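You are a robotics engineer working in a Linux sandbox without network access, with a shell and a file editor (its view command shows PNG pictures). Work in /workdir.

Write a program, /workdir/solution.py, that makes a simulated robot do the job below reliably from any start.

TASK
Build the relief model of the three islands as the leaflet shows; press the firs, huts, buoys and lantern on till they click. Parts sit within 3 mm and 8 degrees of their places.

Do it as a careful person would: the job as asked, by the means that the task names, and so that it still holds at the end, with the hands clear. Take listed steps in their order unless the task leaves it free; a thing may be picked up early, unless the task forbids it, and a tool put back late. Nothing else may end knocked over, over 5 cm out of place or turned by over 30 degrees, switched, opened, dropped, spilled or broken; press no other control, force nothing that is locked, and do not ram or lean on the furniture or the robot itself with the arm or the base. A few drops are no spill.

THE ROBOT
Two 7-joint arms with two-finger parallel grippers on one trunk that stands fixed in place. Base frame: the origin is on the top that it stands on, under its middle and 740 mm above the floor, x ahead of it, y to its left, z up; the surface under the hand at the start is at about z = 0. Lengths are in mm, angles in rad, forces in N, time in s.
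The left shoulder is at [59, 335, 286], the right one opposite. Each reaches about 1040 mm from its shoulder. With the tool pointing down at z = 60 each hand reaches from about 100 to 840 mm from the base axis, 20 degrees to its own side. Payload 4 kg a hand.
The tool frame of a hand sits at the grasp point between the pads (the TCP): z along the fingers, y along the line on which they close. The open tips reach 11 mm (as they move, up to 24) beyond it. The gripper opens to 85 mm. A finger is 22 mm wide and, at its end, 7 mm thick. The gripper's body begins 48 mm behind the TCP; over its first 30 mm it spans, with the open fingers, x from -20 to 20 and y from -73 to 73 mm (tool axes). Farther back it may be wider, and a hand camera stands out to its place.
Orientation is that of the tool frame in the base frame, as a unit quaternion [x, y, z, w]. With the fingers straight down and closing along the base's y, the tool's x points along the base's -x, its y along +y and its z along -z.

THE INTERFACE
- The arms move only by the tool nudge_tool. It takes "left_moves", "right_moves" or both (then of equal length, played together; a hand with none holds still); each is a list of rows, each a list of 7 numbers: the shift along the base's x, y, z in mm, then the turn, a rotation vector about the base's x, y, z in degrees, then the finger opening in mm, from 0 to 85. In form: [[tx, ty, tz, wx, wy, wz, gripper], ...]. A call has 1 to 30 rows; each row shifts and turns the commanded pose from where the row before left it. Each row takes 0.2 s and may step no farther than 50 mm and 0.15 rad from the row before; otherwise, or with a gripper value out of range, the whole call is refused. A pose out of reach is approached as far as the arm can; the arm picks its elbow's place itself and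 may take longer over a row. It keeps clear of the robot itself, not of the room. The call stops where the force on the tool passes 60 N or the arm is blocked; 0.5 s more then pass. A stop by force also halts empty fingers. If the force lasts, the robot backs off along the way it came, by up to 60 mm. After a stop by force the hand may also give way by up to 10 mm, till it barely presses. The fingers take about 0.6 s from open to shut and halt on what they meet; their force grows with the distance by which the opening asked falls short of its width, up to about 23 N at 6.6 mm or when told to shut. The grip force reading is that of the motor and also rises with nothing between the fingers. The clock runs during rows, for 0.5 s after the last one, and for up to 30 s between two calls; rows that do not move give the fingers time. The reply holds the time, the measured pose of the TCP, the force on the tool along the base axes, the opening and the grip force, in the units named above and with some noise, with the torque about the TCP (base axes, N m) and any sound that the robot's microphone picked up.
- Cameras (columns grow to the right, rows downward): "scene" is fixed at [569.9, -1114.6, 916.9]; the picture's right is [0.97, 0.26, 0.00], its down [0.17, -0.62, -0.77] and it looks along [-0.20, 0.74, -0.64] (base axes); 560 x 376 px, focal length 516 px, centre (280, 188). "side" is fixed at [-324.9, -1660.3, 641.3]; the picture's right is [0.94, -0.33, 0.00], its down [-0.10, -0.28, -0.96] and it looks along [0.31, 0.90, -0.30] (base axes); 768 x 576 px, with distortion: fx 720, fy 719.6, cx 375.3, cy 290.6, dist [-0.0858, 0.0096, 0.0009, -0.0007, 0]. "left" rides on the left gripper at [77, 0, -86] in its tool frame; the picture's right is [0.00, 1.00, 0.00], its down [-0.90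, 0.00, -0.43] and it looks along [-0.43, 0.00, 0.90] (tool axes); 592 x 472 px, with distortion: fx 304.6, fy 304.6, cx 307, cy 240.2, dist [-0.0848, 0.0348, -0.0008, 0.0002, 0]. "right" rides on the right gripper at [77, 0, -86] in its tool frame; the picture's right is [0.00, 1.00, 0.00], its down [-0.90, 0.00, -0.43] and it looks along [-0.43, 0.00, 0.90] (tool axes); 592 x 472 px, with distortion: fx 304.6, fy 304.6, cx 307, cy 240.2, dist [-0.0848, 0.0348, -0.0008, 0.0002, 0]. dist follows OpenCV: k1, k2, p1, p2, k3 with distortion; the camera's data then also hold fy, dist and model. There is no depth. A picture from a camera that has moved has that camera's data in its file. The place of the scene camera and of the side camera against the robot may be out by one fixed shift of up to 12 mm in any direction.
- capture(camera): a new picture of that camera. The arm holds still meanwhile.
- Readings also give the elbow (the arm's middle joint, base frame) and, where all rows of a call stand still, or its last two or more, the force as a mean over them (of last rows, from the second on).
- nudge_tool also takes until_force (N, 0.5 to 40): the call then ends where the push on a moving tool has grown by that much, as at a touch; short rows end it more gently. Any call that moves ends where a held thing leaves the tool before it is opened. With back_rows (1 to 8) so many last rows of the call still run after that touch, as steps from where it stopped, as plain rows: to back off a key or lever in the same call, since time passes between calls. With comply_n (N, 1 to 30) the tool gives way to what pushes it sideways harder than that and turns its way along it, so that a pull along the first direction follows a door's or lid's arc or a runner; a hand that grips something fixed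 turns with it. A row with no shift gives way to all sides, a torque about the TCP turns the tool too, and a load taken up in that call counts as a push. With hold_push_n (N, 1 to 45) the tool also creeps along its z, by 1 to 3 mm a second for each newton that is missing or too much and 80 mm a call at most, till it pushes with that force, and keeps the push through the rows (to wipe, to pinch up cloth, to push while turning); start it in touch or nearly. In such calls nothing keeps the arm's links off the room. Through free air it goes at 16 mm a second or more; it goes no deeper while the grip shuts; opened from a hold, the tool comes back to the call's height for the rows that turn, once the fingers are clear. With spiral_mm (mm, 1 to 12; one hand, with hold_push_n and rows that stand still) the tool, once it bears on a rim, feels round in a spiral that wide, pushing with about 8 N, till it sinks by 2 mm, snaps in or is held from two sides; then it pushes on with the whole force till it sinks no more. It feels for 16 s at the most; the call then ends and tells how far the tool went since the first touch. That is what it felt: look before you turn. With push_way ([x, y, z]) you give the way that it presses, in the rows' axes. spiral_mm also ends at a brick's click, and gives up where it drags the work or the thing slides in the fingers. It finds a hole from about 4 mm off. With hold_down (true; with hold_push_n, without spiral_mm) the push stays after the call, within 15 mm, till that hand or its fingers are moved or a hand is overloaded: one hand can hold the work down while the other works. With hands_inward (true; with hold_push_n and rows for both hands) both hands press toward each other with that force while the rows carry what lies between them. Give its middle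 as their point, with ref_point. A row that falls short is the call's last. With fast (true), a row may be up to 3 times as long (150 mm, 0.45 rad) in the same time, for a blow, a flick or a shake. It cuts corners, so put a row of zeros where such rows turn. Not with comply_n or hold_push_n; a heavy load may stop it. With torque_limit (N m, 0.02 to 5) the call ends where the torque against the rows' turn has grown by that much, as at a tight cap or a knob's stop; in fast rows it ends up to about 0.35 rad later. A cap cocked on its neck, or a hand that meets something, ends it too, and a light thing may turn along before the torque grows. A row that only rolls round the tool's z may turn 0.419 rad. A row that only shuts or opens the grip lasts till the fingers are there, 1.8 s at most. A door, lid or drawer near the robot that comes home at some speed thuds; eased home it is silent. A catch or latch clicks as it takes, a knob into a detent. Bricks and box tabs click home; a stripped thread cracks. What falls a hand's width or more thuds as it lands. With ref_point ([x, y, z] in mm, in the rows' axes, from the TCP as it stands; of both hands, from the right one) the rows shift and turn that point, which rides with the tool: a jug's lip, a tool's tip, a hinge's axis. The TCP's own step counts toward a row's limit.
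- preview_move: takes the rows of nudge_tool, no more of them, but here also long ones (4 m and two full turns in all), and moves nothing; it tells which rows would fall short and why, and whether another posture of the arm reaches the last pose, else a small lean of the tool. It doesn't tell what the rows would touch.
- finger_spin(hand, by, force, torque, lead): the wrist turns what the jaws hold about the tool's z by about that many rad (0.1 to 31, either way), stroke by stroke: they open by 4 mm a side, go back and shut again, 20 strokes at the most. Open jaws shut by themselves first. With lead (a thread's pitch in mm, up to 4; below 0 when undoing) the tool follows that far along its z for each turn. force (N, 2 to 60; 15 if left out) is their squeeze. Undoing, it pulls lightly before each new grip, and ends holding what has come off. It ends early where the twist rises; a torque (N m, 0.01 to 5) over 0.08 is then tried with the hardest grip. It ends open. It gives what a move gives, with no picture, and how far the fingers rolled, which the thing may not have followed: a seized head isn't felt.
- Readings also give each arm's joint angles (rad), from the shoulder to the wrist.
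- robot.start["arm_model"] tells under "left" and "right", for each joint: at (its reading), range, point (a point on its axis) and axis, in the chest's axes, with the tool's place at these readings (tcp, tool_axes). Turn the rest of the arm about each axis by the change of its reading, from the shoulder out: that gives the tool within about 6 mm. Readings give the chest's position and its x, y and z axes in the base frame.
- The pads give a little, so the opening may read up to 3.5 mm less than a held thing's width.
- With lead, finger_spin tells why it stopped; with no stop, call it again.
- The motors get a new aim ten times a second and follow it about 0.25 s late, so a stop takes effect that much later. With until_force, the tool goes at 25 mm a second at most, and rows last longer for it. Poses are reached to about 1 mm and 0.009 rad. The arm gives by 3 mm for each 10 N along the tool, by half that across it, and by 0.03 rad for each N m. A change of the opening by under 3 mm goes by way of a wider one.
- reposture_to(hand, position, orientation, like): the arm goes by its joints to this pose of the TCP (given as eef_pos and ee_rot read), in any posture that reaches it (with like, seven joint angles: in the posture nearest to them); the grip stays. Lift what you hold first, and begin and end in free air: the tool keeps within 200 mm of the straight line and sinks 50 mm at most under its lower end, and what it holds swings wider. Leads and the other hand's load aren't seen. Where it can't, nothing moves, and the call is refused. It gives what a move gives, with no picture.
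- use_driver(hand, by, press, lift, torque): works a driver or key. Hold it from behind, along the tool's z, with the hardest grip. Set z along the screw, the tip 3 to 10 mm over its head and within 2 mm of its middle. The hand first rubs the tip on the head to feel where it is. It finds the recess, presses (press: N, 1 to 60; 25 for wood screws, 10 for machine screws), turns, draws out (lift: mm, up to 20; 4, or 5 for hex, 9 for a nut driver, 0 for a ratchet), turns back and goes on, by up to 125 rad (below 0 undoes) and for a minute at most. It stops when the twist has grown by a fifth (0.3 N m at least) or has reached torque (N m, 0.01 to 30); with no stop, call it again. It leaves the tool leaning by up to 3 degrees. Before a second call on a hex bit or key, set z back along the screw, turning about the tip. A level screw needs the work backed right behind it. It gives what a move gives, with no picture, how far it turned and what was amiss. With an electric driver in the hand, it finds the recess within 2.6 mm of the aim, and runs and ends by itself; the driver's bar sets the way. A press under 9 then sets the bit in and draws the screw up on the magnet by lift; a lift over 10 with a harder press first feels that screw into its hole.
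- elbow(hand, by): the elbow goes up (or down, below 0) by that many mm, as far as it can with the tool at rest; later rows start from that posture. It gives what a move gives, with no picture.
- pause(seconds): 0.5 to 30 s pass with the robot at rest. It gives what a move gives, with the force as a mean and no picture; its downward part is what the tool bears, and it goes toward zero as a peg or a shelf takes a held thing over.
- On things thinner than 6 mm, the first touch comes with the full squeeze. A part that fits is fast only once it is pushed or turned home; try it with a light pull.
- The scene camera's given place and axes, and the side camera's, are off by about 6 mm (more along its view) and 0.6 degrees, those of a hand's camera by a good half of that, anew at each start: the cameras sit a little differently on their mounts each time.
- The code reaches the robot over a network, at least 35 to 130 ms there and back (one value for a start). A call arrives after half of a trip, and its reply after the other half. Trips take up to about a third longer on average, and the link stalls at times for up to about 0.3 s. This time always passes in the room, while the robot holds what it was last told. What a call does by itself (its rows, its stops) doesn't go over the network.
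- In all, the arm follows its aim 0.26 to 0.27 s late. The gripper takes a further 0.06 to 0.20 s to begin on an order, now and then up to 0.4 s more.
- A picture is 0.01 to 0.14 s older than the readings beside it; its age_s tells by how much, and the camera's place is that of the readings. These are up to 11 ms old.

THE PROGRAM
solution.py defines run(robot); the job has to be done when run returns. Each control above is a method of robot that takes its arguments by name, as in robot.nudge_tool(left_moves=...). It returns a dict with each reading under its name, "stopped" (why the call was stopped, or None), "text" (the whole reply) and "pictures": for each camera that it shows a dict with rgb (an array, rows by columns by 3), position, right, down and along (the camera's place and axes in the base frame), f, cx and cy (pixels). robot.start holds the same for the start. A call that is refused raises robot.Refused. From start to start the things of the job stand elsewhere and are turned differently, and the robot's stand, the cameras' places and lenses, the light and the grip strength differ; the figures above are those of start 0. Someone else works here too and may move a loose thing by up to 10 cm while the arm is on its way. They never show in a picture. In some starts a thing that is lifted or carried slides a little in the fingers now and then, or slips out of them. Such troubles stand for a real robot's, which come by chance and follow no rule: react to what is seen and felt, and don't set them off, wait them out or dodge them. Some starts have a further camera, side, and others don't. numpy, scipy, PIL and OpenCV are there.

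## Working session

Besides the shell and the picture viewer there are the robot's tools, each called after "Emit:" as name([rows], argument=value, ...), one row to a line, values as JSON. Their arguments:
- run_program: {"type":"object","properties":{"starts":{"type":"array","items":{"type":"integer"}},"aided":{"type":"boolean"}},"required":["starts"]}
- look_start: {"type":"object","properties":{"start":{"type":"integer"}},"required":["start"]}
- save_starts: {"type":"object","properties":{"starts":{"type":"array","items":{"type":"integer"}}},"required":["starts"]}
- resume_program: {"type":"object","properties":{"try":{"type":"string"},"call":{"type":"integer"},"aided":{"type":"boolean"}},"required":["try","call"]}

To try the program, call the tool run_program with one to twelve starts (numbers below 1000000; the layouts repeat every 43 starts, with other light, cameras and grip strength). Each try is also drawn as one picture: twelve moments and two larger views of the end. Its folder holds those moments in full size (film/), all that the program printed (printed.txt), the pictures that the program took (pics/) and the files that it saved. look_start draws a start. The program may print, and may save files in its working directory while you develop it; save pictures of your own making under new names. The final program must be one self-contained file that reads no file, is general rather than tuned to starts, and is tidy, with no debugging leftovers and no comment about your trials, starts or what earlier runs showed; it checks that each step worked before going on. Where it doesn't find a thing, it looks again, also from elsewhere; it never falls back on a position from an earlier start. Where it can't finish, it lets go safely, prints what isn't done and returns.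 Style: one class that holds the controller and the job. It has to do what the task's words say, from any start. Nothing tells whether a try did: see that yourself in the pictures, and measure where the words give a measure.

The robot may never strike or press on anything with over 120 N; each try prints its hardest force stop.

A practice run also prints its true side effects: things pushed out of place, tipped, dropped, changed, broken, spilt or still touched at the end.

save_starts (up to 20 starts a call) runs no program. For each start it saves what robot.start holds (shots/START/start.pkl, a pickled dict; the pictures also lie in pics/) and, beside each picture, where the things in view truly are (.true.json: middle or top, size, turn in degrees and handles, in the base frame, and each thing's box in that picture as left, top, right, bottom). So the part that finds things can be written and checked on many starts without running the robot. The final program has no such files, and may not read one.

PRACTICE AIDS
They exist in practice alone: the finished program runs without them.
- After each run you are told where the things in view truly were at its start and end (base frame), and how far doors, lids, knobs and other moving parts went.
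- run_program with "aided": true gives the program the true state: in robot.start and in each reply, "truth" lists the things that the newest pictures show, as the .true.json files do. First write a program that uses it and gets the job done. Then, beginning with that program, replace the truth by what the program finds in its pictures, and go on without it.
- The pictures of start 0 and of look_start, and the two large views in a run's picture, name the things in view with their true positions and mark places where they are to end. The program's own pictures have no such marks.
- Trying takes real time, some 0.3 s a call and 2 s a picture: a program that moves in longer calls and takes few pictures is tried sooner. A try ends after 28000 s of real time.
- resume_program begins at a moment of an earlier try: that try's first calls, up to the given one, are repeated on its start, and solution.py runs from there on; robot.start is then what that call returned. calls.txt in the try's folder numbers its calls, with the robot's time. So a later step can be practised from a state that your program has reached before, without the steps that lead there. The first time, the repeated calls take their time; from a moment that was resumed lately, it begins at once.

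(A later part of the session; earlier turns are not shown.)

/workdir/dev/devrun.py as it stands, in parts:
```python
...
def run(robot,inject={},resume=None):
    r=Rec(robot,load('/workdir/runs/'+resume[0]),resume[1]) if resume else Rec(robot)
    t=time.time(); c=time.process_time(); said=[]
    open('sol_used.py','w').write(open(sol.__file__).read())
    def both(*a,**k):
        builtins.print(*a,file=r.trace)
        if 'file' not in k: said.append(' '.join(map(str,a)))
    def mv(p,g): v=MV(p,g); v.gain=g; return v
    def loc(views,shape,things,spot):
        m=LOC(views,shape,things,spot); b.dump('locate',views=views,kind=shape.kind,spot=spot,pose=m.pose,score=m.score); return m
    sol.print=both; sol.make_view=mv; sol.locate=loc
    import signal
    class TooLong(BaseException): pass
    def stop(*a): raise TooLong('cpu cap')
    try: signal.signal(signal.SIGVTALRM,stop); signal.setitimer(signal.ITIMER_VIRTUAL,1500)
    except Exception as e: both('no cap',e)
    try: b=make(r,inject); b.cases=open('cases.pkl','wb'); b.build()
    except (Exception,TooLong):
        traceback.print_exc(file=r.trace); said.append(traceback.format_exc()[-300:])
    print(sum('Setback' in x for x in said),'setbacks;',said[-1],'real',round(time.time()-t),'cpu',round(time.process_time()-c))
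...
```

```bash
cd /workdir; sed -n 2120,2351p solution.py
```

```text
            if looks and self.is_near(arm, station.above):
                return station
            self.carry(arm, station)
            view = self.look(arm)
            self.check_grip(arm, view)
            if not self.track_board(covered(view, [(arm.load.shape, view.tool @ arm.load.pose)])):
                self.put_down(arm, step)
                self.find_board_again()
                raise RuntimeError('the board is not where it was')
        raise RuntimeError(f'the {step.kind} could not be lined up')

    def give_way(self, arm, pivot, way, axes):
        """Bears lightly along the way, then shifts and turns the load as the pegs push it.

        It turns about the pivot, and only about those of the base's axes that are marked.
        """
        start = arm.aim
        self.follow(arm, [shifted(start, 2 * way)] * 4)
        force = np.array(self.reading[arm.hand + '_mean force'])
        couple = self.reading[arm.hand + '_moment'] - np.cross(pivot - start[:3, 3], force) / 1000
        turn = np.clip(20 * np.sign(couple) * np.maximum(np.abs(couple) - 0.03, 0), -1.2, 1.2)
        yielding = twist((*np.clip(0.22 * force[:2], -1, 1), 0, *(turn * axes)))
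        self.follow(arm, [frame(pivot) @ yielding @ frame(-pivot) @ start] * 2)

    def insert(self, arm, step, seated):
        """Slides the held part down its pegs; returns how far the tool stays above seated."""
        def left():
            return self.tool(arm)[2, 3] - seated[2, 3]

        self.move_to(arm, shifted(seated, (step.entry + 8) * UP))
        self.sounds = ''
        self.advance(arm, -12.5 * UP, 3)
        for number, force in enumerate((4, 4, 5, 5, 5, 6, 6, 6, 7, 8, 9, 10)):
            if left() > step.entry + 2 or number > 1 and left() > step.entry - 1.5:
                break
            depth = np.clip(step.entry - left(), 0, arm.load.shape.high[2])
            pegs = [x for x, top in step.pegs if top > min(left(), step.entry - 1)]
            pivot = apply(arm.aim @ arm.load.pose, (np.mean(pegs), 0, depth / 2))
            self.give_way(arm, pivot, -UP, (depth > 6, depth > 6, len(pegs) > 1))
            pressing = step.clicks and left() < step.entry - 3
            self.advance(arm, -max(left() + 4, 2) * UP, max(force, 8 * pressing))
            if left() < 1.5 or 'snap' in self.sounds or number > 1 and left() < 3.5:
                break
        if step.clicks and 'snap' not in self.sounds and left() < 3.5:
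            self.push_down(arm, 12)
        return left()

    def let_go(self, arm, opening, way):
        """Opens the fingers and draws the hand back by way, then up."""
        self.last_seen[arm.load.kind], arm.load = arm.aim[:3, 3], None
        self.grip(arm, opening)
        clear = shifted(arm.aim, way)
        self.follow(arm, between(arm.aim, clear, 4) + between(clear, shifted(clear, 50 * UP), 15))

    def height_seen(self, view, step):
        """How far above its seat the view shows the step's part; None if it isn't on its pegs."""
        shape = self.shapes[step.kind]
        self.track_board(covered(view, [(shape, self.board @ step.seat)]))
        seat = self.board @ step.seat
        spread = (0.3, 0.3, 4, 0.5, 0.5 if shape.turned else 2, 0.5)
        match = best_of(fit([view], shape, shifted(seat, rise * UP), spread, axes=seat[:3, :3])
                        for rise in np.arange(0, step.entry + 1, 6))
        height = match.middle[2] - apply(seat, shape.middle)[2]
        return height if match.score > 0.45 and height > -7 else None

    def press_home(self, arm, step, station):
        """Pushes the part down with the finger tips; returns how much too high they felt it."""
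        shape = self.shapes[step.kind]
        straddle = max(0.45 * (shape.high[1] - shape.low[1]), 8)
        self.grip(arm, 1.5 if 'boat' in step.kind else straddle)
        start = shape.high[2] + min(step.entry, 20)
        self.move_to(arm, shifted(station.tool, start * UP))
        self.advance(arm, -start * UP, 6)
        self.push_down(arm, 16)
        felt = lowest_point(self.hulls(arm), arm.aim) - step.seat[2, 3] - shape.high[2]
        self.glide(arm, shifted(arm.aim, 3 * UP))
        self.grip(arm, station.opening)
        self.glide(arm, shifted(station.tool, (step.entry + 65) * UP))
        return felt

    def see_home(self, arm, step, station):
        """Checks that the part sits on its seat, and has clicked if it should; else presses it.

        One view tells a height only roughly, so a click or the touch of a press counts for more.
        """
        felt = np.inf
        for presses in range(4):
            height = self.height_seen(self.look(arm), step)
            if height is None:
                raise RuntimeError(f'the {step.kind} is not on its pegs')
            clicked = self.sounds.rfind('snap') > self.sounds.rfind('pop')
            sure = clicked if step.clicks else felt < 1.5
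            if height < 6 and sure or height < 3 and (presses > 1 or not step.clicks):
                step.done = True
                return
            felt = self.press_home(arm, step, station)
        step.stuck = True
        raise RuntimeError(f'the {step.kind} does not go home')

    def put_on(self, arm, step):
        """Slides the held part onto its pegs and lets go; where it misses, it looks again."""
        for offset in (0, 0, 1.5, -1.5):
            station = self.line_up(arm, step)
            seated = shifted(station.tool, offset * np.cross(station.tool[:3, 1], UP))
            left = self.insert(arm, step, seated)
            if left < step.entry - 4:
                self.let_go(arm, station.opening, (step.entry + 10 - left) * UP)
                return self.see_home(arm, step, station)
            self.lift(arm)
        raise RuntimeError(f'the {step.kind} did not go on its pegs')

    def put_down(self, arm, step):
        """Sets the held part on a free place of the table."""
        shape = arm.load.shape
        places = self.free_places(step, arm.aim[:3, 3])
        station = self.free_station(arm, shape, self.held(arm), places, self.room_for(arm),
                                    self.joints(arm)[6])
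        if station is None:
            raise RuntimeError(f'there is no room to put the {shape.kind} down')
        arm.errand = station.tool
        self.carry(arm, station)
        self.advance(arm, -(CLEARING + 3) * UP, 3)
        self.glide(arm, shifted(arm.aim, UP))
        self.let_go(arm, station.opening, -25 * unit(station.tool[:3, 2] - UP))
        if tilt_of(station.pose) < 25:
            place = frame(station.pose[:3, 3] * (1, 1, 0), heading_of(station.pose))
            self.note_part(Record(shape=shape, pose=place), 0.5)

    def set_down_here(self, arm):
        """Lowers the load onto whatever is under it, and lets go."""
        self.advance(arm, -(lowest_point([arm.load.hull], arm.aim) + 3) * UP, 3)
        self.let_go(arm, self.width(arm) + 9, 25 * UP)

    def free_hand(self, step):
        """Gets the hand empty and clear of things, as it may not be after a setback."""
        arm = self.working
        if arm.load:
            self.lift(arm)
            if not any(self.succeeds(self.put_down, arm, step) or not arm.load for _ in range(3)):
                self.set_down_here(arm)
        if self.hand_gap(arm.aim, self.hulls(arm), self.room_for(arm)) < 35 or not arm.opening:
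            self.grip(arm, arm.opening or self.width(arm) + 9)
            self.advance(arm, max(85 - lowest_point(self.hulls(arm), arm.aim), 10) * UP, 10)

    def finish_on_pegs(self, step):
        """Sees the step's part home if it has landed on its pegs; tells whether it has."""
        seat = self.board @ step.seat
        for part in [] if step.stuck else self.parts_for(step)[0]:
            offset = inverse(seat) @ part.pose
            askew = tilt_of(offset) if part.shape.turned else angle_between(seat, part.pose)
            if np.linalg.norm(offset[:2, 3]) < 4 and offset[2, 3] < step.entry - 1 and askew < 12:
                step.stuck = True
                self.drop_parts([part])
                for arm, _, station in self.seaters(step):
                    if not arm.calibrated:
                        self.calibrate(arm)
                    self.work_with(arm)
                    self.grip(arm, station.opening)
                    self.travel(arm, shifted(station.tool, (step.entry + 65) * UP), station.joints)
                    self.sounds = ''
                    self.see_home(arm, step, station)
                    break
                return True
        return False

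    # ------------------------------------------------------------ the job

    def attempt(self, step, in_doubt):
        """Brings a part to its seat, or at least to a better place."""
        self.free_hand(step)
        if in_doubt:
            self.find_board_again()
        if self.parts_for(step)[1]:
            self.search(step)
        if not self.parts_for(step)[0]:
            step.misses += 1
            raise RuntimeError(f'the {step.kind} was not found')
        if not self.finish_on_pegs(step):
            plan = self.approach(step)
            if plan.purpose == 'slide':
                return self.slide(plan)
            self.pick(plan)
            step.stuck = False
            if plan.purpose == 'seat':
                self.put_on(plan.arm, step)
            else:
                self.put_down(plan.arm, step)

    def succeeds(self, action, *terms):
        """Tells whether the action went without a setback; after one, the arms vary their ways."""
        for arm in self.arms:
            arm.errand = None
        try:
            action(*terms)
        except self.setbacks as setback:
            print(f'Setback: {setback}.')
            for arm in self.arms:
                arm.shunned += [] if arm.errand is None else [arm.errand]
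            return False
        return True

    def get_ready(self):
        """Finds the board, calibrates a camera on it and looks for the parts."""
        self.locate_board()
        arms = sorted(self.arms, key=lambda arm: np.linalg.norm(arm.base - self.board[:3, 3]))
        if not any(self.succeeds(self.calibrate, arm) for arm in arms):
            raise RuntimeError('the board does not show clearly')
        self.survey()

    def do_step(self, step):
        for arm in self.arms:
            arm.shunned = []
        for number in range(ATTEMPTS):
            if step.done or step.misses > 2:
                break
            self.succeeds(self.attempt, step, number % 5 == 4)
        self.succeeds(self.free_hand, step)

    def build(self):
        """Takes the steps in order; one that would cover an unfinished step is left out."""
        if any(self.succeeds(self.get_ready) for _ in range(2)):
            for number, step in enumerate(self.steps):
                if all(other.done for other in self.steps[:number] if other.site == step.site):
                    self.do_step(step)
        for arm in self.arms:
            self.succeeds(self.park, arm)
        left = [step.kind for step in self.steps if not step.done]
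        print(f'Not done: {", ".join(left)}.' if left else 'The model is built.')


def run(robot):
    ReliefBuilder(robot).build()
```

```bash
cd /workdir; cat > dev/finals.py <<'E'
"""finals.py PREFIX: the last film moment of each try, cropped round the board"""
import sys,glob,cv2,numpy as np
ims=[]
for d in sorted(glob.glob('/workdir/runs/'+sys.argv[1]+'_*')):
    im=cv2.imread(sorted(glob.glob(d+'/film/*.png'))[-1])
    h=cv2.cvtColor(im,cv2.COLOR_BGR2HSV)
    m=((h[...,0]>85)&(h[...,0]<108)&(h[...,1]>70)&(h[...,2]>70)).astype(np.uint8)
    m=cv2.morphologyEx(m,cv2.MORPH_CLOSE,np.ones((9,9),np.uint8))
    n,l,s,c=cv2.connectedComponentsWithStats(m)
    if n>1:
        k=1+np.argmax(s[1:,4]); x=int(s[k,0]+s[k,2]/2); y=int(s[k,1]+s[k,3]/2)-8
    else: x,y=320,200
    p=cv2.copyMakeBorder(im,100,100,100,100,cv2.BORDER_CONSTANT)
    crop=cv2.resize(p[y+100-68:y+100+68,x+100-85:x+100+85],(500,400),interpolation=cv2.INTER_CUBIC)
    cv2.putText(crop,d.split('start')[-1],(5,20),0,.7,(0,0,255),2); ims.append(crop)
while len(ims)%4: ims.append(ims[0]*0)
cv2.imwrite('/workdir/view/b.png',np.vstack([np.hstack(ims[i:i+4]) for i in range(0,len(ims),4)]))
E
python3 dev/finals.py 038
```

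```text
(no output)
```

View /workdir/view/b.png

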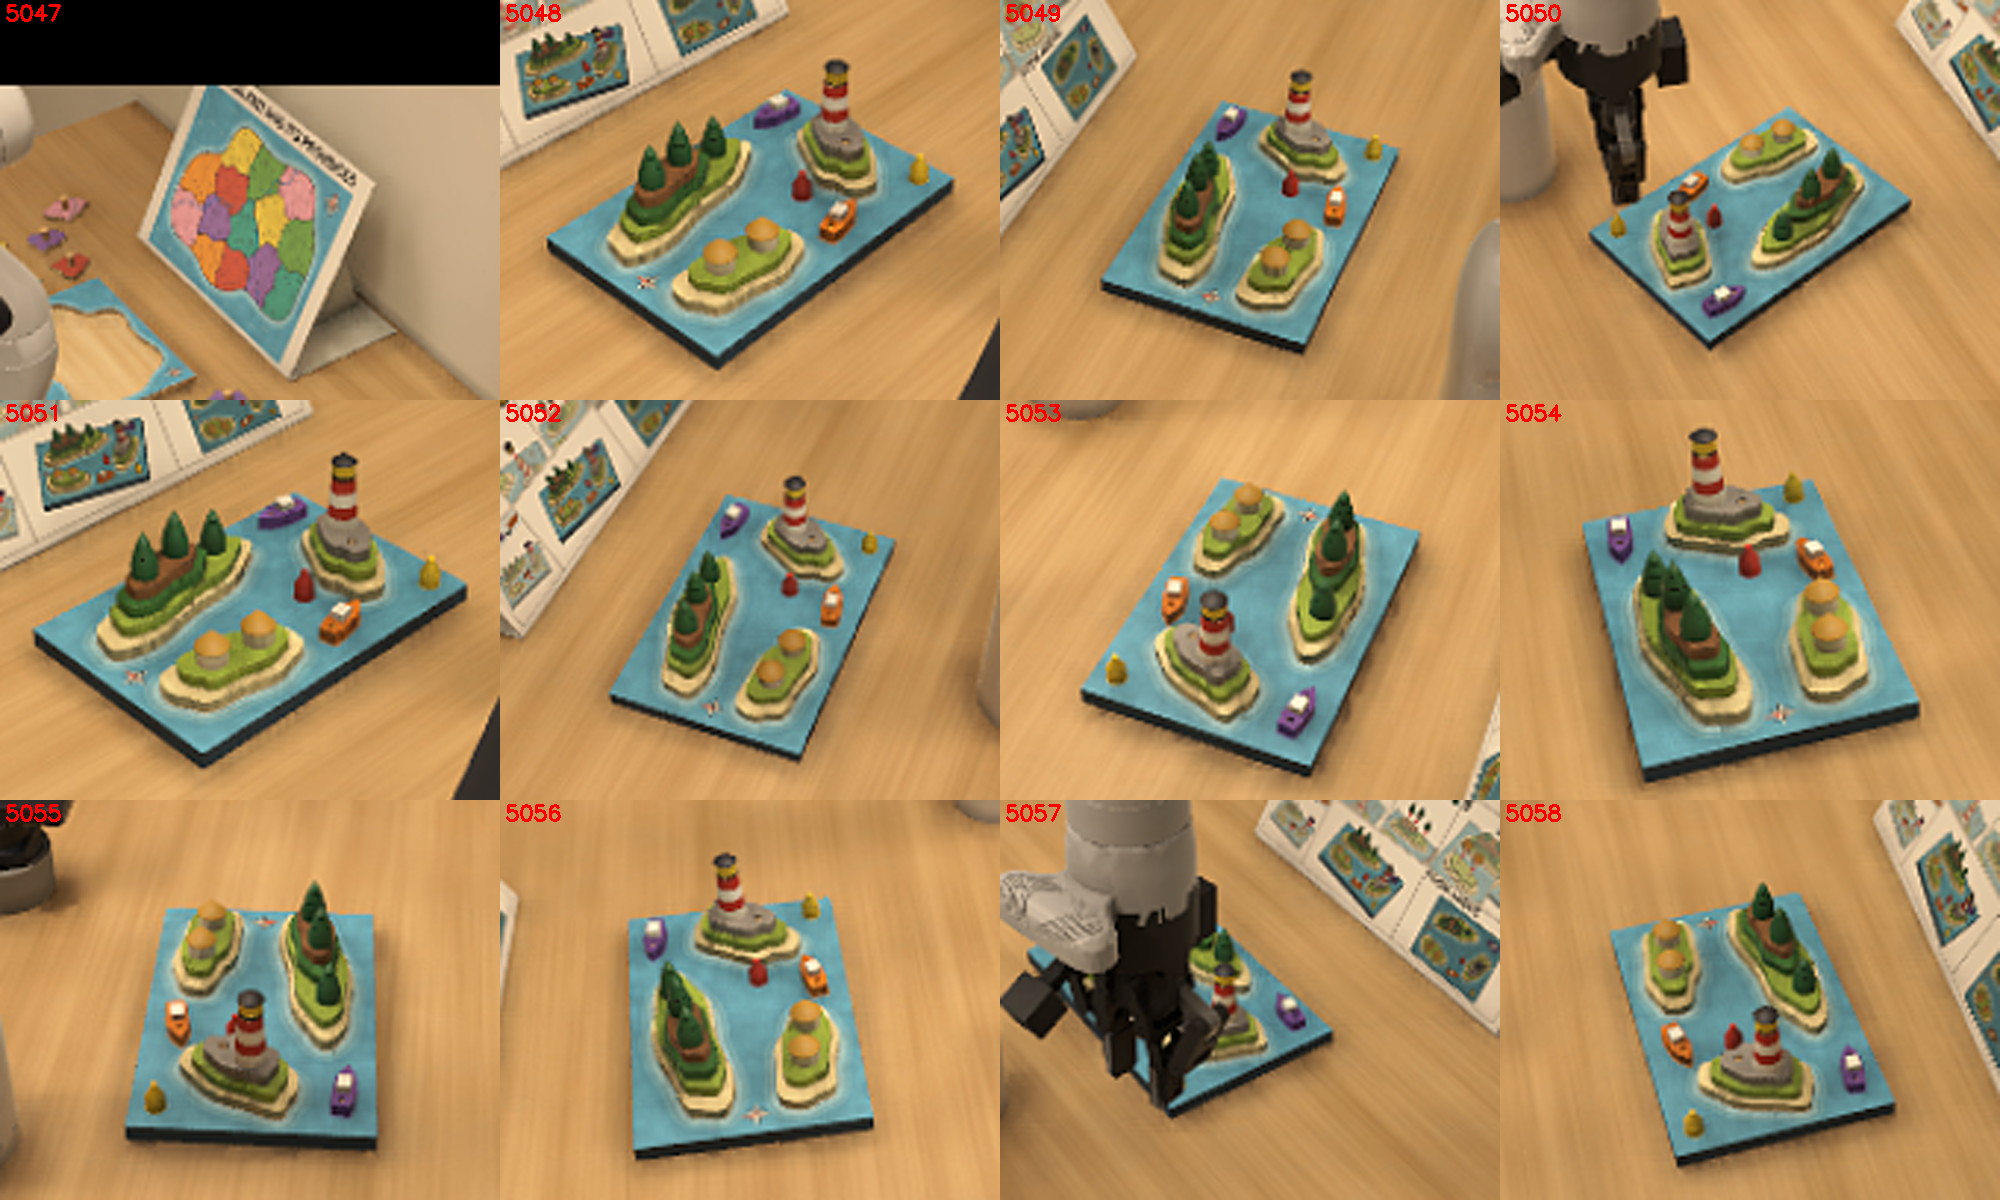

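```bash
cd /workdir; python3 - <<'E'
import cv2,glob,numpy as np
rows=[]
for s in (5047,5057):
    d=f'runs/038_start{s}'
    f=cv2.imread(sorted(glob.glob(d+'/film/*.png'))[-1])
    ps=sorted(glob.glob(d+'/pics/*.png'),key=lambda p:int(p.split('/')[-1].split('_')[0]))
    ims=[f]+[cv2.imread(ps[k])[:400,66:526] for k in (-2,-4,-5)]
    rows.append(np.hstack(ims))
cv2.imwrite('view/c.png',np.vstack(rows))
# presses: pictures taken in a row at the same place above the board, with only nudges between
import json
for d in sorted(glob.glob('runs/038_*')):
    calls=[l.split() for l in open(d+'/calls.txt')]
    seq=''.join({'capture':'C','nudge_tool':'n','reposture_to':'R'}.get(c[3],'?') for c in calls)
    print(d[-4:],seq)
E
sed -n '/def push_down/,/^$/p;/def lift/,/^$/p' solution.py
```

```text
5047 RRRCRCRCRCRCRCRCRCRCRRCnRCRnnnnRRRCRnnnnnnCRCRnnnnCRnnnnnnCnRCRnnnnCRnnnnnnnnnCnRCRnnnnCRnnnnnnCnRCRnnnnnCRnnnnnnCnRCRnnnnCRnnnnnnCnRCRnnnnnCRnnnnnnCnRCRnnnnCRnnnnnnCnRCRnnnnCRnnnnnnCnRCRnnnnnCRnnnnnnCnRRCRnnnnnCRnnnnnnCRCRnnnnCRnnnnnnCnRCRnnnnCRnnnnnnCnRCRnnnnnCRnnnnnnCnnRRCRnnnnCRnnnnnnCnRRCRnnnnnCnnCnnnnnnnRCRnnnnCRnnnnnnCRRRRRCRCRCRCnRRCRnnnnCRnnnnnnCRRRCRnnnnnCRnnnnnnCnnnRRCRnnnnnCRnnnnnnnnnCnRRRCRnnnnnCRnnnnnnCRRRR
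5048 RRRRRRCRCRCRCRRCRCRCRCRCRCnnRRCRnnnnCRnnnnnnCnRCRnnnnCRnnnnnnCRRRRRRRCRCRCRCnRCRnnnnnCRnnnnnnCnnnRRCRnnnnCRnnnnnnnnnCRRRRRnRRCRnnnnCRnnnnnnCRRRnRRRRRCRnnnnCRnnnnnnCnnRRRRRnRCRnnnnCRnnnnnnCnRRCRnnnnnCRnnnnnnnnnCnRCRnnnnCRnnnnnnCnRRCRnnnnnCRnnnnnnnnnCnRRCRnnnnnnnRCRCRRnRRRRCRCRCRRRCRCRCRCRCRCRCRRRRRRRCRRCRCRCRCRRCRRCRCRCRCRRCRCRCRCRCRCRCRCRCRRRCRRRCnRRRCRnnnnnnnnnnRRCRCRRCRRCnRCRnnnnnnnnnRRRCRnnnnnCRnnnnnnCRCRnnnnCRnnnnnnnCnRnnnnnCRRCRnnnnCRnnnnnnCnRRCRnnnnnnCRnnnnnnCnRRCRnnnnCRnnnnnnCnRRCRnnnnCRnnnnnnCRRnRRCRnnnnnCRnnnnnnCnnRRRRRnRCRnnnnCRnnnnnnCnnnRRCRnnnnnCRnnnnnnCnRCRnnnnnnCRnnnnnnCRRRRR
5049 RRRCRCRCRCRCRCRCRCRCRRCnRCRnnnnCRnnnnnnCnRCRnnnnCRnnnnnnCnRCRnnnnnCRnnnnnnCnRCRnnnnCRnnnnnnCnRCRnnnnCRnnnnnnCnRCRnnnnnCRnnnnnnCnRCRnnnnCRnnnnnnCRRCRnnnnnCRnnnnnnCnRCRnnnnnCRnnnnnnCnRCRnnnnnCRnnnnnnCnRRCRnnnnCRnnnnnnCRCRnnnnCRnnnnnnCnRCRnnnnCRnnnnnnCnRCRnnnnnCRnnnnnnCnRRCRnnnnCRnnnnnnCRRCRnnnnCRnnnnnnCnRRCRnnnnnnCRnnnnnnnnnnCnnRRRCRnnnnCRnnnnnnCnnnRRCRnnnnnCRnnnnnnCnnRRCRnnnnnnnnRCRnnnnCRnnnnnnCR
5050 RRRRRCRCRCRCRCRCRCRCRCRRRCnRCRnnnnnnRCnRCRnnnnCRnnnnnnCnRCRnnnnCRnnnnnnCnRRCRnnnnnnnnnnnRCRnnnnnCRnnnnnnCnRRCRnnnnCRnnnnnnCnRCRnnnnCRnnnnnnCnRRCRnnnnnCRnnnnnnnnnnnnCnRCRnnnnCRnnnnnnnnnCRCRnnnnnCRnnnnnnnnnCnRCRnnnnCRnnnnnnnnnCRnnnnnnnnnCRnnnnnnCnRCRnnnnCRnnnnnnCnRRCRnnnnnCRnnnnnnCRCRnnnnCRnnnnnnCnRCRnnnnnCRnnnnnnCnRCRnnnnCRnnnnnnCnnRCRnnnnCRnnnnnnCnRCRnnnnCRnnnnnnCnRCRnnnnCRnnnnnnCnnRRRCRnnnnCRnnnnnnCnnnRCRnnnnnCRnnnnnnCnnRRRRCRnnnnnnnnnnRCRnnnnnCRnnnnnnCRR
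5051 RRRCRCRCRCRRCRCRCRCRCRCnRRCRnnnnnCRnnnnnnnnnCnRRCnRnnnnCRnnnnnnCRRRRRRRCRCRCRCnRCRnnnnnCRnnnnnnCnRCRnnnnCRnnnnnnCnRCRnnnnCRnnnnnnCRRRRnRCRnnnnnnCRnnnnnnCnRRCRnnnnnnRCnRCRnnnnCRnnnnnnnnnCRRRRRRCRnnnnCRnnnnnnCnRCRnnnnCRnnnnnnCRRRRRnRCRnnnnCRnnnnnnCnRRCRnnnnnCRnnnnnnCRCRnnnnCRnnnnnnCnRCRnnnnCRnnnnnnCnRCRnnnnnCnnCRnnnnnnCnnRCRnnnnCRnnnnnnCRRCRnnnnCRnnnnnnCRRnRRCRnnnnnCRnnnnnnCRRRRRnRCRnnnnnnCRnnnnnnCnnnRRRRRRCRnnnnnCRnnnnnnCnRRRRCRnnnnCRnnnnnnCRRRR
5052 RRRRRCRCRCRCRRCRCRCRCRCRCnRRCRnnnnnnCRnnnnnnCRCRnnnnCRnnnnnnCnRCRnnnnCRnnnnnnCnRRCRnnnnCRnnnnnnCnRRCRnnnnnCRnnnnnnCnRCRnnnnnCRnnnnnnnnnCnRRCRnnnnnCRnnnnnnCRRCRnnnnnCRnnnnnnnnnCnRCRnnnnCRnnnnnnCnRCRnnnnCRnnnnnnCnRRCRnnnnnCRnnnnnnCnRRCRnnnnCnCRnnnnnnCnRRRCRnnnnCnCRnnnnnnCnRRCRnnnnnCRnnnnnnCnnRCRnnnnCRnnnnnnCRCRnnnnCRnnnnnnCnRCRnnnnnCRnnnnnnCnnRCRnnnnCRnnnnnnCnnnRRCRnnnnCRnnnnnnCnRRRRRRRCRCRCRCnRCRnnnnnCRnnnnnnCRRRRRRR
5053 RRRRCRCRCRCRCRCRCRCRCRRCnRCRnnnnCRnnnnnnCnRCRnnnnCRnnnnnnCnRCRnnnnnCRnnnnnnnnnnnnCnRRCRnnnnCRnnnnnnCnRCRnnnnnCRnnnnnnCnRRCRnnnnnCRnnnnnnCnRCRnnnnnCRnnnnnnCRRCRnnnnCRnnnnnnCRRRRRCRCRCRCnRCRnnnnCRnnnnnnCnRRCRnnnnnCRnnnnnnnnnCnRRCRnnnnCRnnnnnnCRCRnnnnCRnnnnnnCnRCRnnnnCRnnnnnnCnRCRnnnnnnCRnnnnnnCnnRCRnnnnCRnnnnnnCRRCRnnnnCRnnnnnnCRRRRnRRCRnnnnnCRnnnnnnCnRCRnnnnCRnnnnnnCnnnRRRRCRnnnnnnRCnRCRnnnnnCRnnnnnnCnRRCRnnnnnCRnnnnnnCRRRR
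5054 RRRRRCRCRCRCRCRCRCRCRCRRCnRCRnnnnCRnnnnnnCRRRRRCRCRCRCnRCRnnnnCRnnnnnnCRRRRRnRRRCRnnnnnnnnRCRnnnnnCRnnnnnnCnRCnRnnnnCRnnnnnnCnRRRCRnnnnnCRnnnnnnnnnCnRRCRnnnnCRnnnnnnCnRCRnnnnnnnRCnRCRnnnnnnnnnRCRnnnnnCRnnnnnnnnnnnnCRRCRnnnnCRnnnnnnnnnnnnCnRCRnnnnnCRnnnnnnCnRRCRnnnnCRnnnnnnCnRCRnnnnCRnnnnnnCRCRnnnnCRnnnnnnCnRRCRnnnnCRnnnnnnCnRRCRnnnnnnnCRnnnnnnCnnRRRRCRnnnnCRnnnnnnCRnRRRRCRnnnnCRnnnnnnCRRRRRnRRCRnnnnnCRnnnnnnCRCRnnnnCRnnnnnnCnnnRRCRnnnnnCRnnnnnnCnnRRRCRnnnnnCRnnnnnnCRRRR
5055 RRRRCRCRCRCRRCRCRCRCRCRCnRRCRnnnnCRnnnnnnCnRCRnnnnCRnnnnnnCRRRRRRRCRCRCRCnRCRnnnnCRnnnnnnCnnnRCRnnnnCRnnnnnnnnnCRRRRRnRRRCRnnnnnnnRCnRCRnnnnnnnnRCRnnnnCRnnnnnnCnRRCRnnnnCRnnnnnnCnRCRnnnnCRnnnnnnCnRRCRnnnnCRnnnnnnnnnCnRCRnnnnCRnnnnnnCnRCRnnnnnCRnnnnnnCnRCRnnnnCRnnnnnnCRCRnnnnCRnnnnnnCnRCRnnnnCnCRnnnnnnCnRCRnnnnCnnCRnnnnnnCnnRRCRnnnnCRnnnnnnCRRCRnnnnCRnnnnnnCRRRRnRRCRnnnnRRRCRnnnnnnCnnRRRRRnRRCRnnnnCRnnnnnnCnnnRRCRnnnnnCRnnnnnnCnRRRCRnnnnRRCRnnnnnnCRRRRR
5056 RRCRCRCRCRCRCRCRCRRRCRCnRRCRnnnnnCRnnnnnnCnRCRnnnnCRnnnnnnCnRRCRnnnnCRnnnnnnCnRRCRnnnnCRnnnnnnCnRRCRnnnnnCRnnnnnnCnRCRnnnnCRnnnnnnnnnCnRCRnnnnCRnnnnnnCRRRRRRCRCRCRCnRCRnnnnnnCRnnnnnnCnRCRnnnnCRnnnnnnCnRRCRnnnnnCRnnnnnnCnRCRnnnnCRnnnnnnCRCRnnnnCRnnnnnnCnRRCRnnnnCRnnnnnnCnRCRnnnnnCRnnnnnnCnnRRCRnnnnCRnnnnnnCRRCRnnnnCRnnnnnnCnRCRnnnnCRnnnnnnCnRRCRnnnnCRnnnnnnCnnnRRRCRnnnnnCRnnnnnnCnRRRCRnnnnCRnnnnnnCRRRRR
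5057 RRRRRCRCRCRCRRCRCRCRCRCRCnRRCRnnnnnCRnnnnnnCnRCRnnnnCRnnnnnnnnnCRRRRRRRRCRCRCRCnRCRnnnnnnnRCRRRRRCRnnnnCRnnnnnnCnRCRnnnnCRnnnnnnCnRCnRnnnnCRnnnnnnCnRRCRnnnnCRnnnnnnnnnCnRRCRnnnnCRnnnnnnnnnCRRCRnnnnnCRnnnnnnCnRRCRnnnnCRnnnnnnCnRRCRnnnnnCRnnnnnnCnRRCRnnnnnCRnnnnnnCRCRnnnnnCRnnnnnnCRRRCRnnnnRRRCRnnnnnnCnRRCRnnnnnnCRnnnnnnCnRRnRRRCRnnnnCRnnnnnnCRRRRRnRCRnnnnnCRnnnnnnCnRCRnnnnCRnnnnnnCnRCRnnnnnCRnnnnnnCnnnRRCRnnnnCRnnnnnnCnRRRnRRRRCRnnnnCRnnnnnnCnRRRR
5058 RRCRCRCRCRCRCRCRCRRRCRCnRRCRnnnnnCRnnnnnnCnRCRnnnnCRnnnnnnCnRRCRnnnnCRnnnnnnnnnCnRCRnnnnCRnnnnnnCRRRRCRCRCRCnRCRnnnnnCRnnnnnnCnRRCRnnnnCRnnnnnnnnnnnnCnRCRnnnnCRnnnnnnCRRRnRRRCRnnnnRRCRnnnnnnCnRCRnnnnCRnnnnnnCnRCRnnnnCRnnnnnnnnnCnRCRnnnnCRnnnnnnCRCRnnnnCRnnnnnnCnnRRCRnnnnnnnRCnRCRnnnnCRnnnnnnCnRRnRCRnnnnCRnnnnnnCnnRCRnnnnCRnnnnnnCRRCRnnnnCRnnnnnnCnRCRnnnnnCRnnnnnnCRRRRRnRRCRnnnnCRnnnnnnCnnnRRCRnnnnnCRnnnnnnCnRRRRRCRnnnnnCRnnnnnnCRRRR
    def lifted(posture, rise):
        joints, solved = solve_joints(arm, [shifted(tool_at(arm, posture), rise * UP)], posture)
        return joints[0] if solved[0] else drawn_in(posture, rise / 300)

    def push_down(self, arm, force, **options):
        self.follow(arm, [arm.aim] * 4, hold_push_n=force, push_way=[0, 0, -1], **options)
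        arm.aim = self.tool(arm)

    def lift(self, arm):
        """Lifts the load gently off the ground and off any peg, to which it gives way."""
        pegs = self.pegs_at(arm)
        foot = lowest_point([arm.load.hull], arm.aim)
        top = arm.aim[2, 3] + max(pegs[:, 2].max(initial=0) + 6 - foot, 12)
        for _ in range(10):
            if (self.advance(arm, (top - arm.aim[2, 3]) * UP, 4 if len(pegs) else 10)
                    or arm.aim[2, 3] > top - 2):
                return
            if not len(pegs):
                break
            middle = apply(arm.aim @ arm.load.pose, arm.load.shape.middle)
            self.give_way(arm, pegs[np.linalg.norm(pegs - middle, axis=1).argmin()], UP, (1, 1, 1))
        kind = arm.load.kind
        self.let_go(arm, self.width(arm) + 9, 25 * UP)
        raise RuntimeError(f'the {kind} is caught on something')
```

View /workdir/view/c.png

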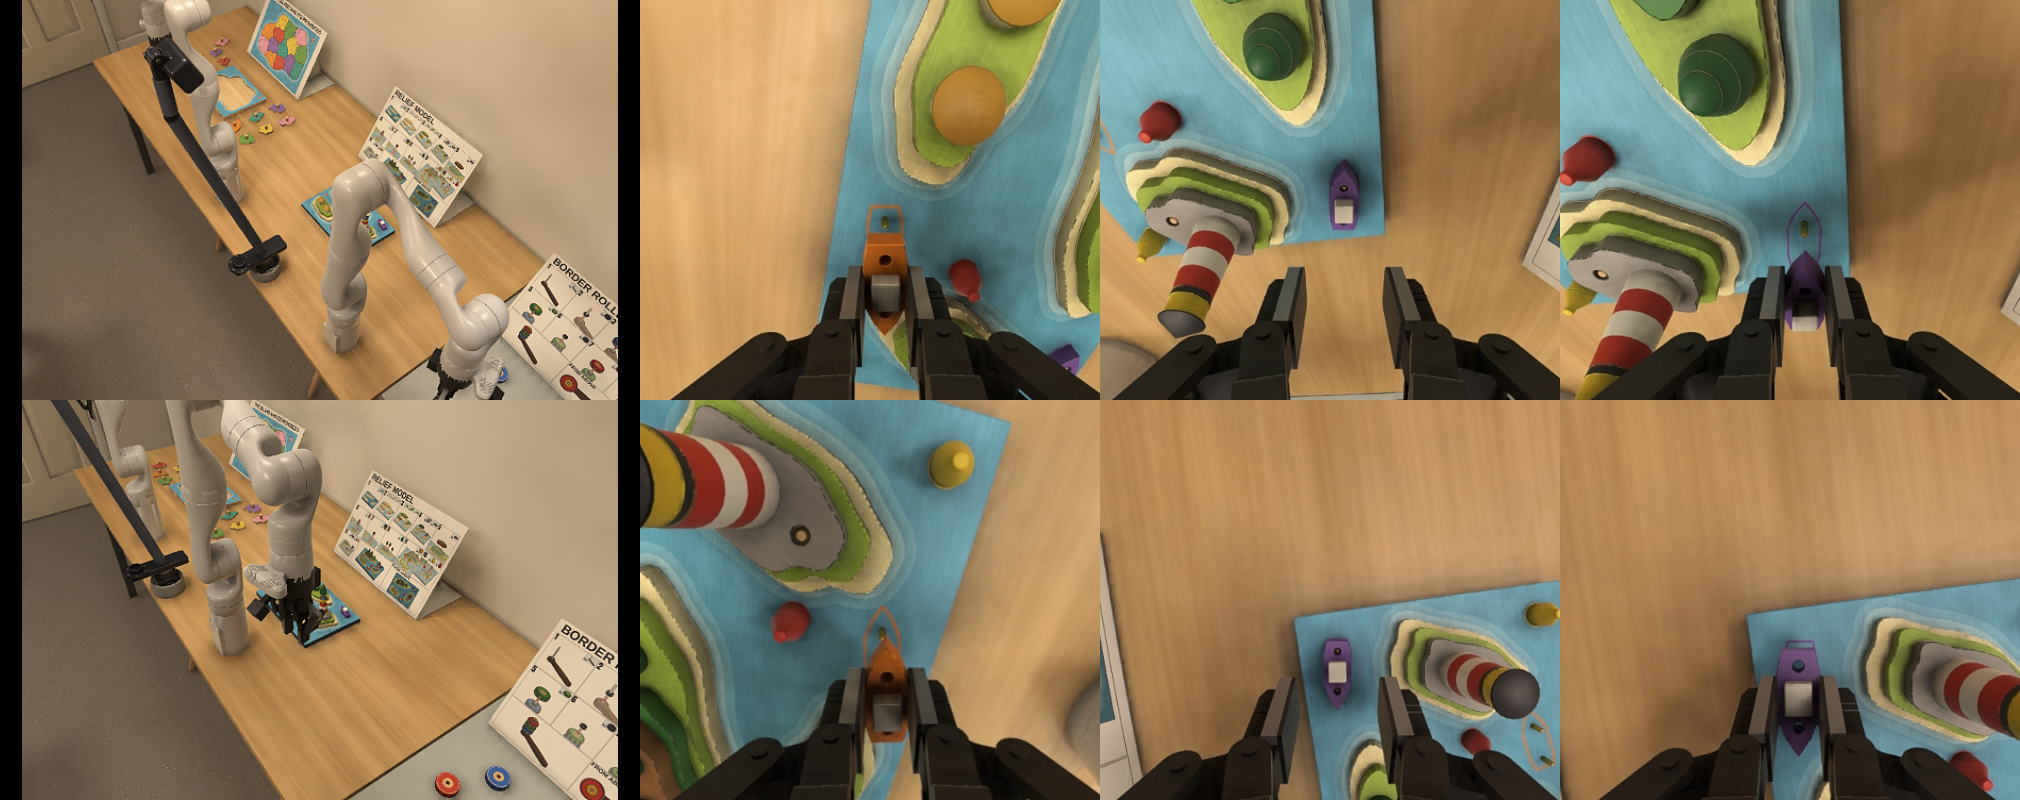

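```bash
cd /workdir; sed -n '/def park/,/^    def [a-oq-z]/p' solution.py | head -60; python3 - <<'E'
import cv2,glob,numpy as np
d='runs/038_start5057'
ps=sorted(glob.glob(d+'/pics/*.png'),key=lambda p:int(p.split('/')[-1].split('_')[0]))
cv2.imwrite('view/c.png',np.hstack([cv2.imread(ps[k])[:400,46:546] for k in (-13,-10,-7)]))
E
```

```text
    def parking_posture(self, arm):
        """The arm swung out to its own side, high over the table."""
        posture = CARRY_POSTURE.copy()
        posture[0] = np.sign(arm.base[1] * arm.axes[0, 2]) * np.pi / 2
        posture[6] = np.clip(self.joints(arm)[6], -2.5, 2.5)
        return posture

    def park(self, arm):
        if not arm.parked:
            posture = self.parking_posture(arm)
            self.travel(arm, tool_at(arm, posture), posture)
            arm.parked = True

    def work_with(self, arm):
```

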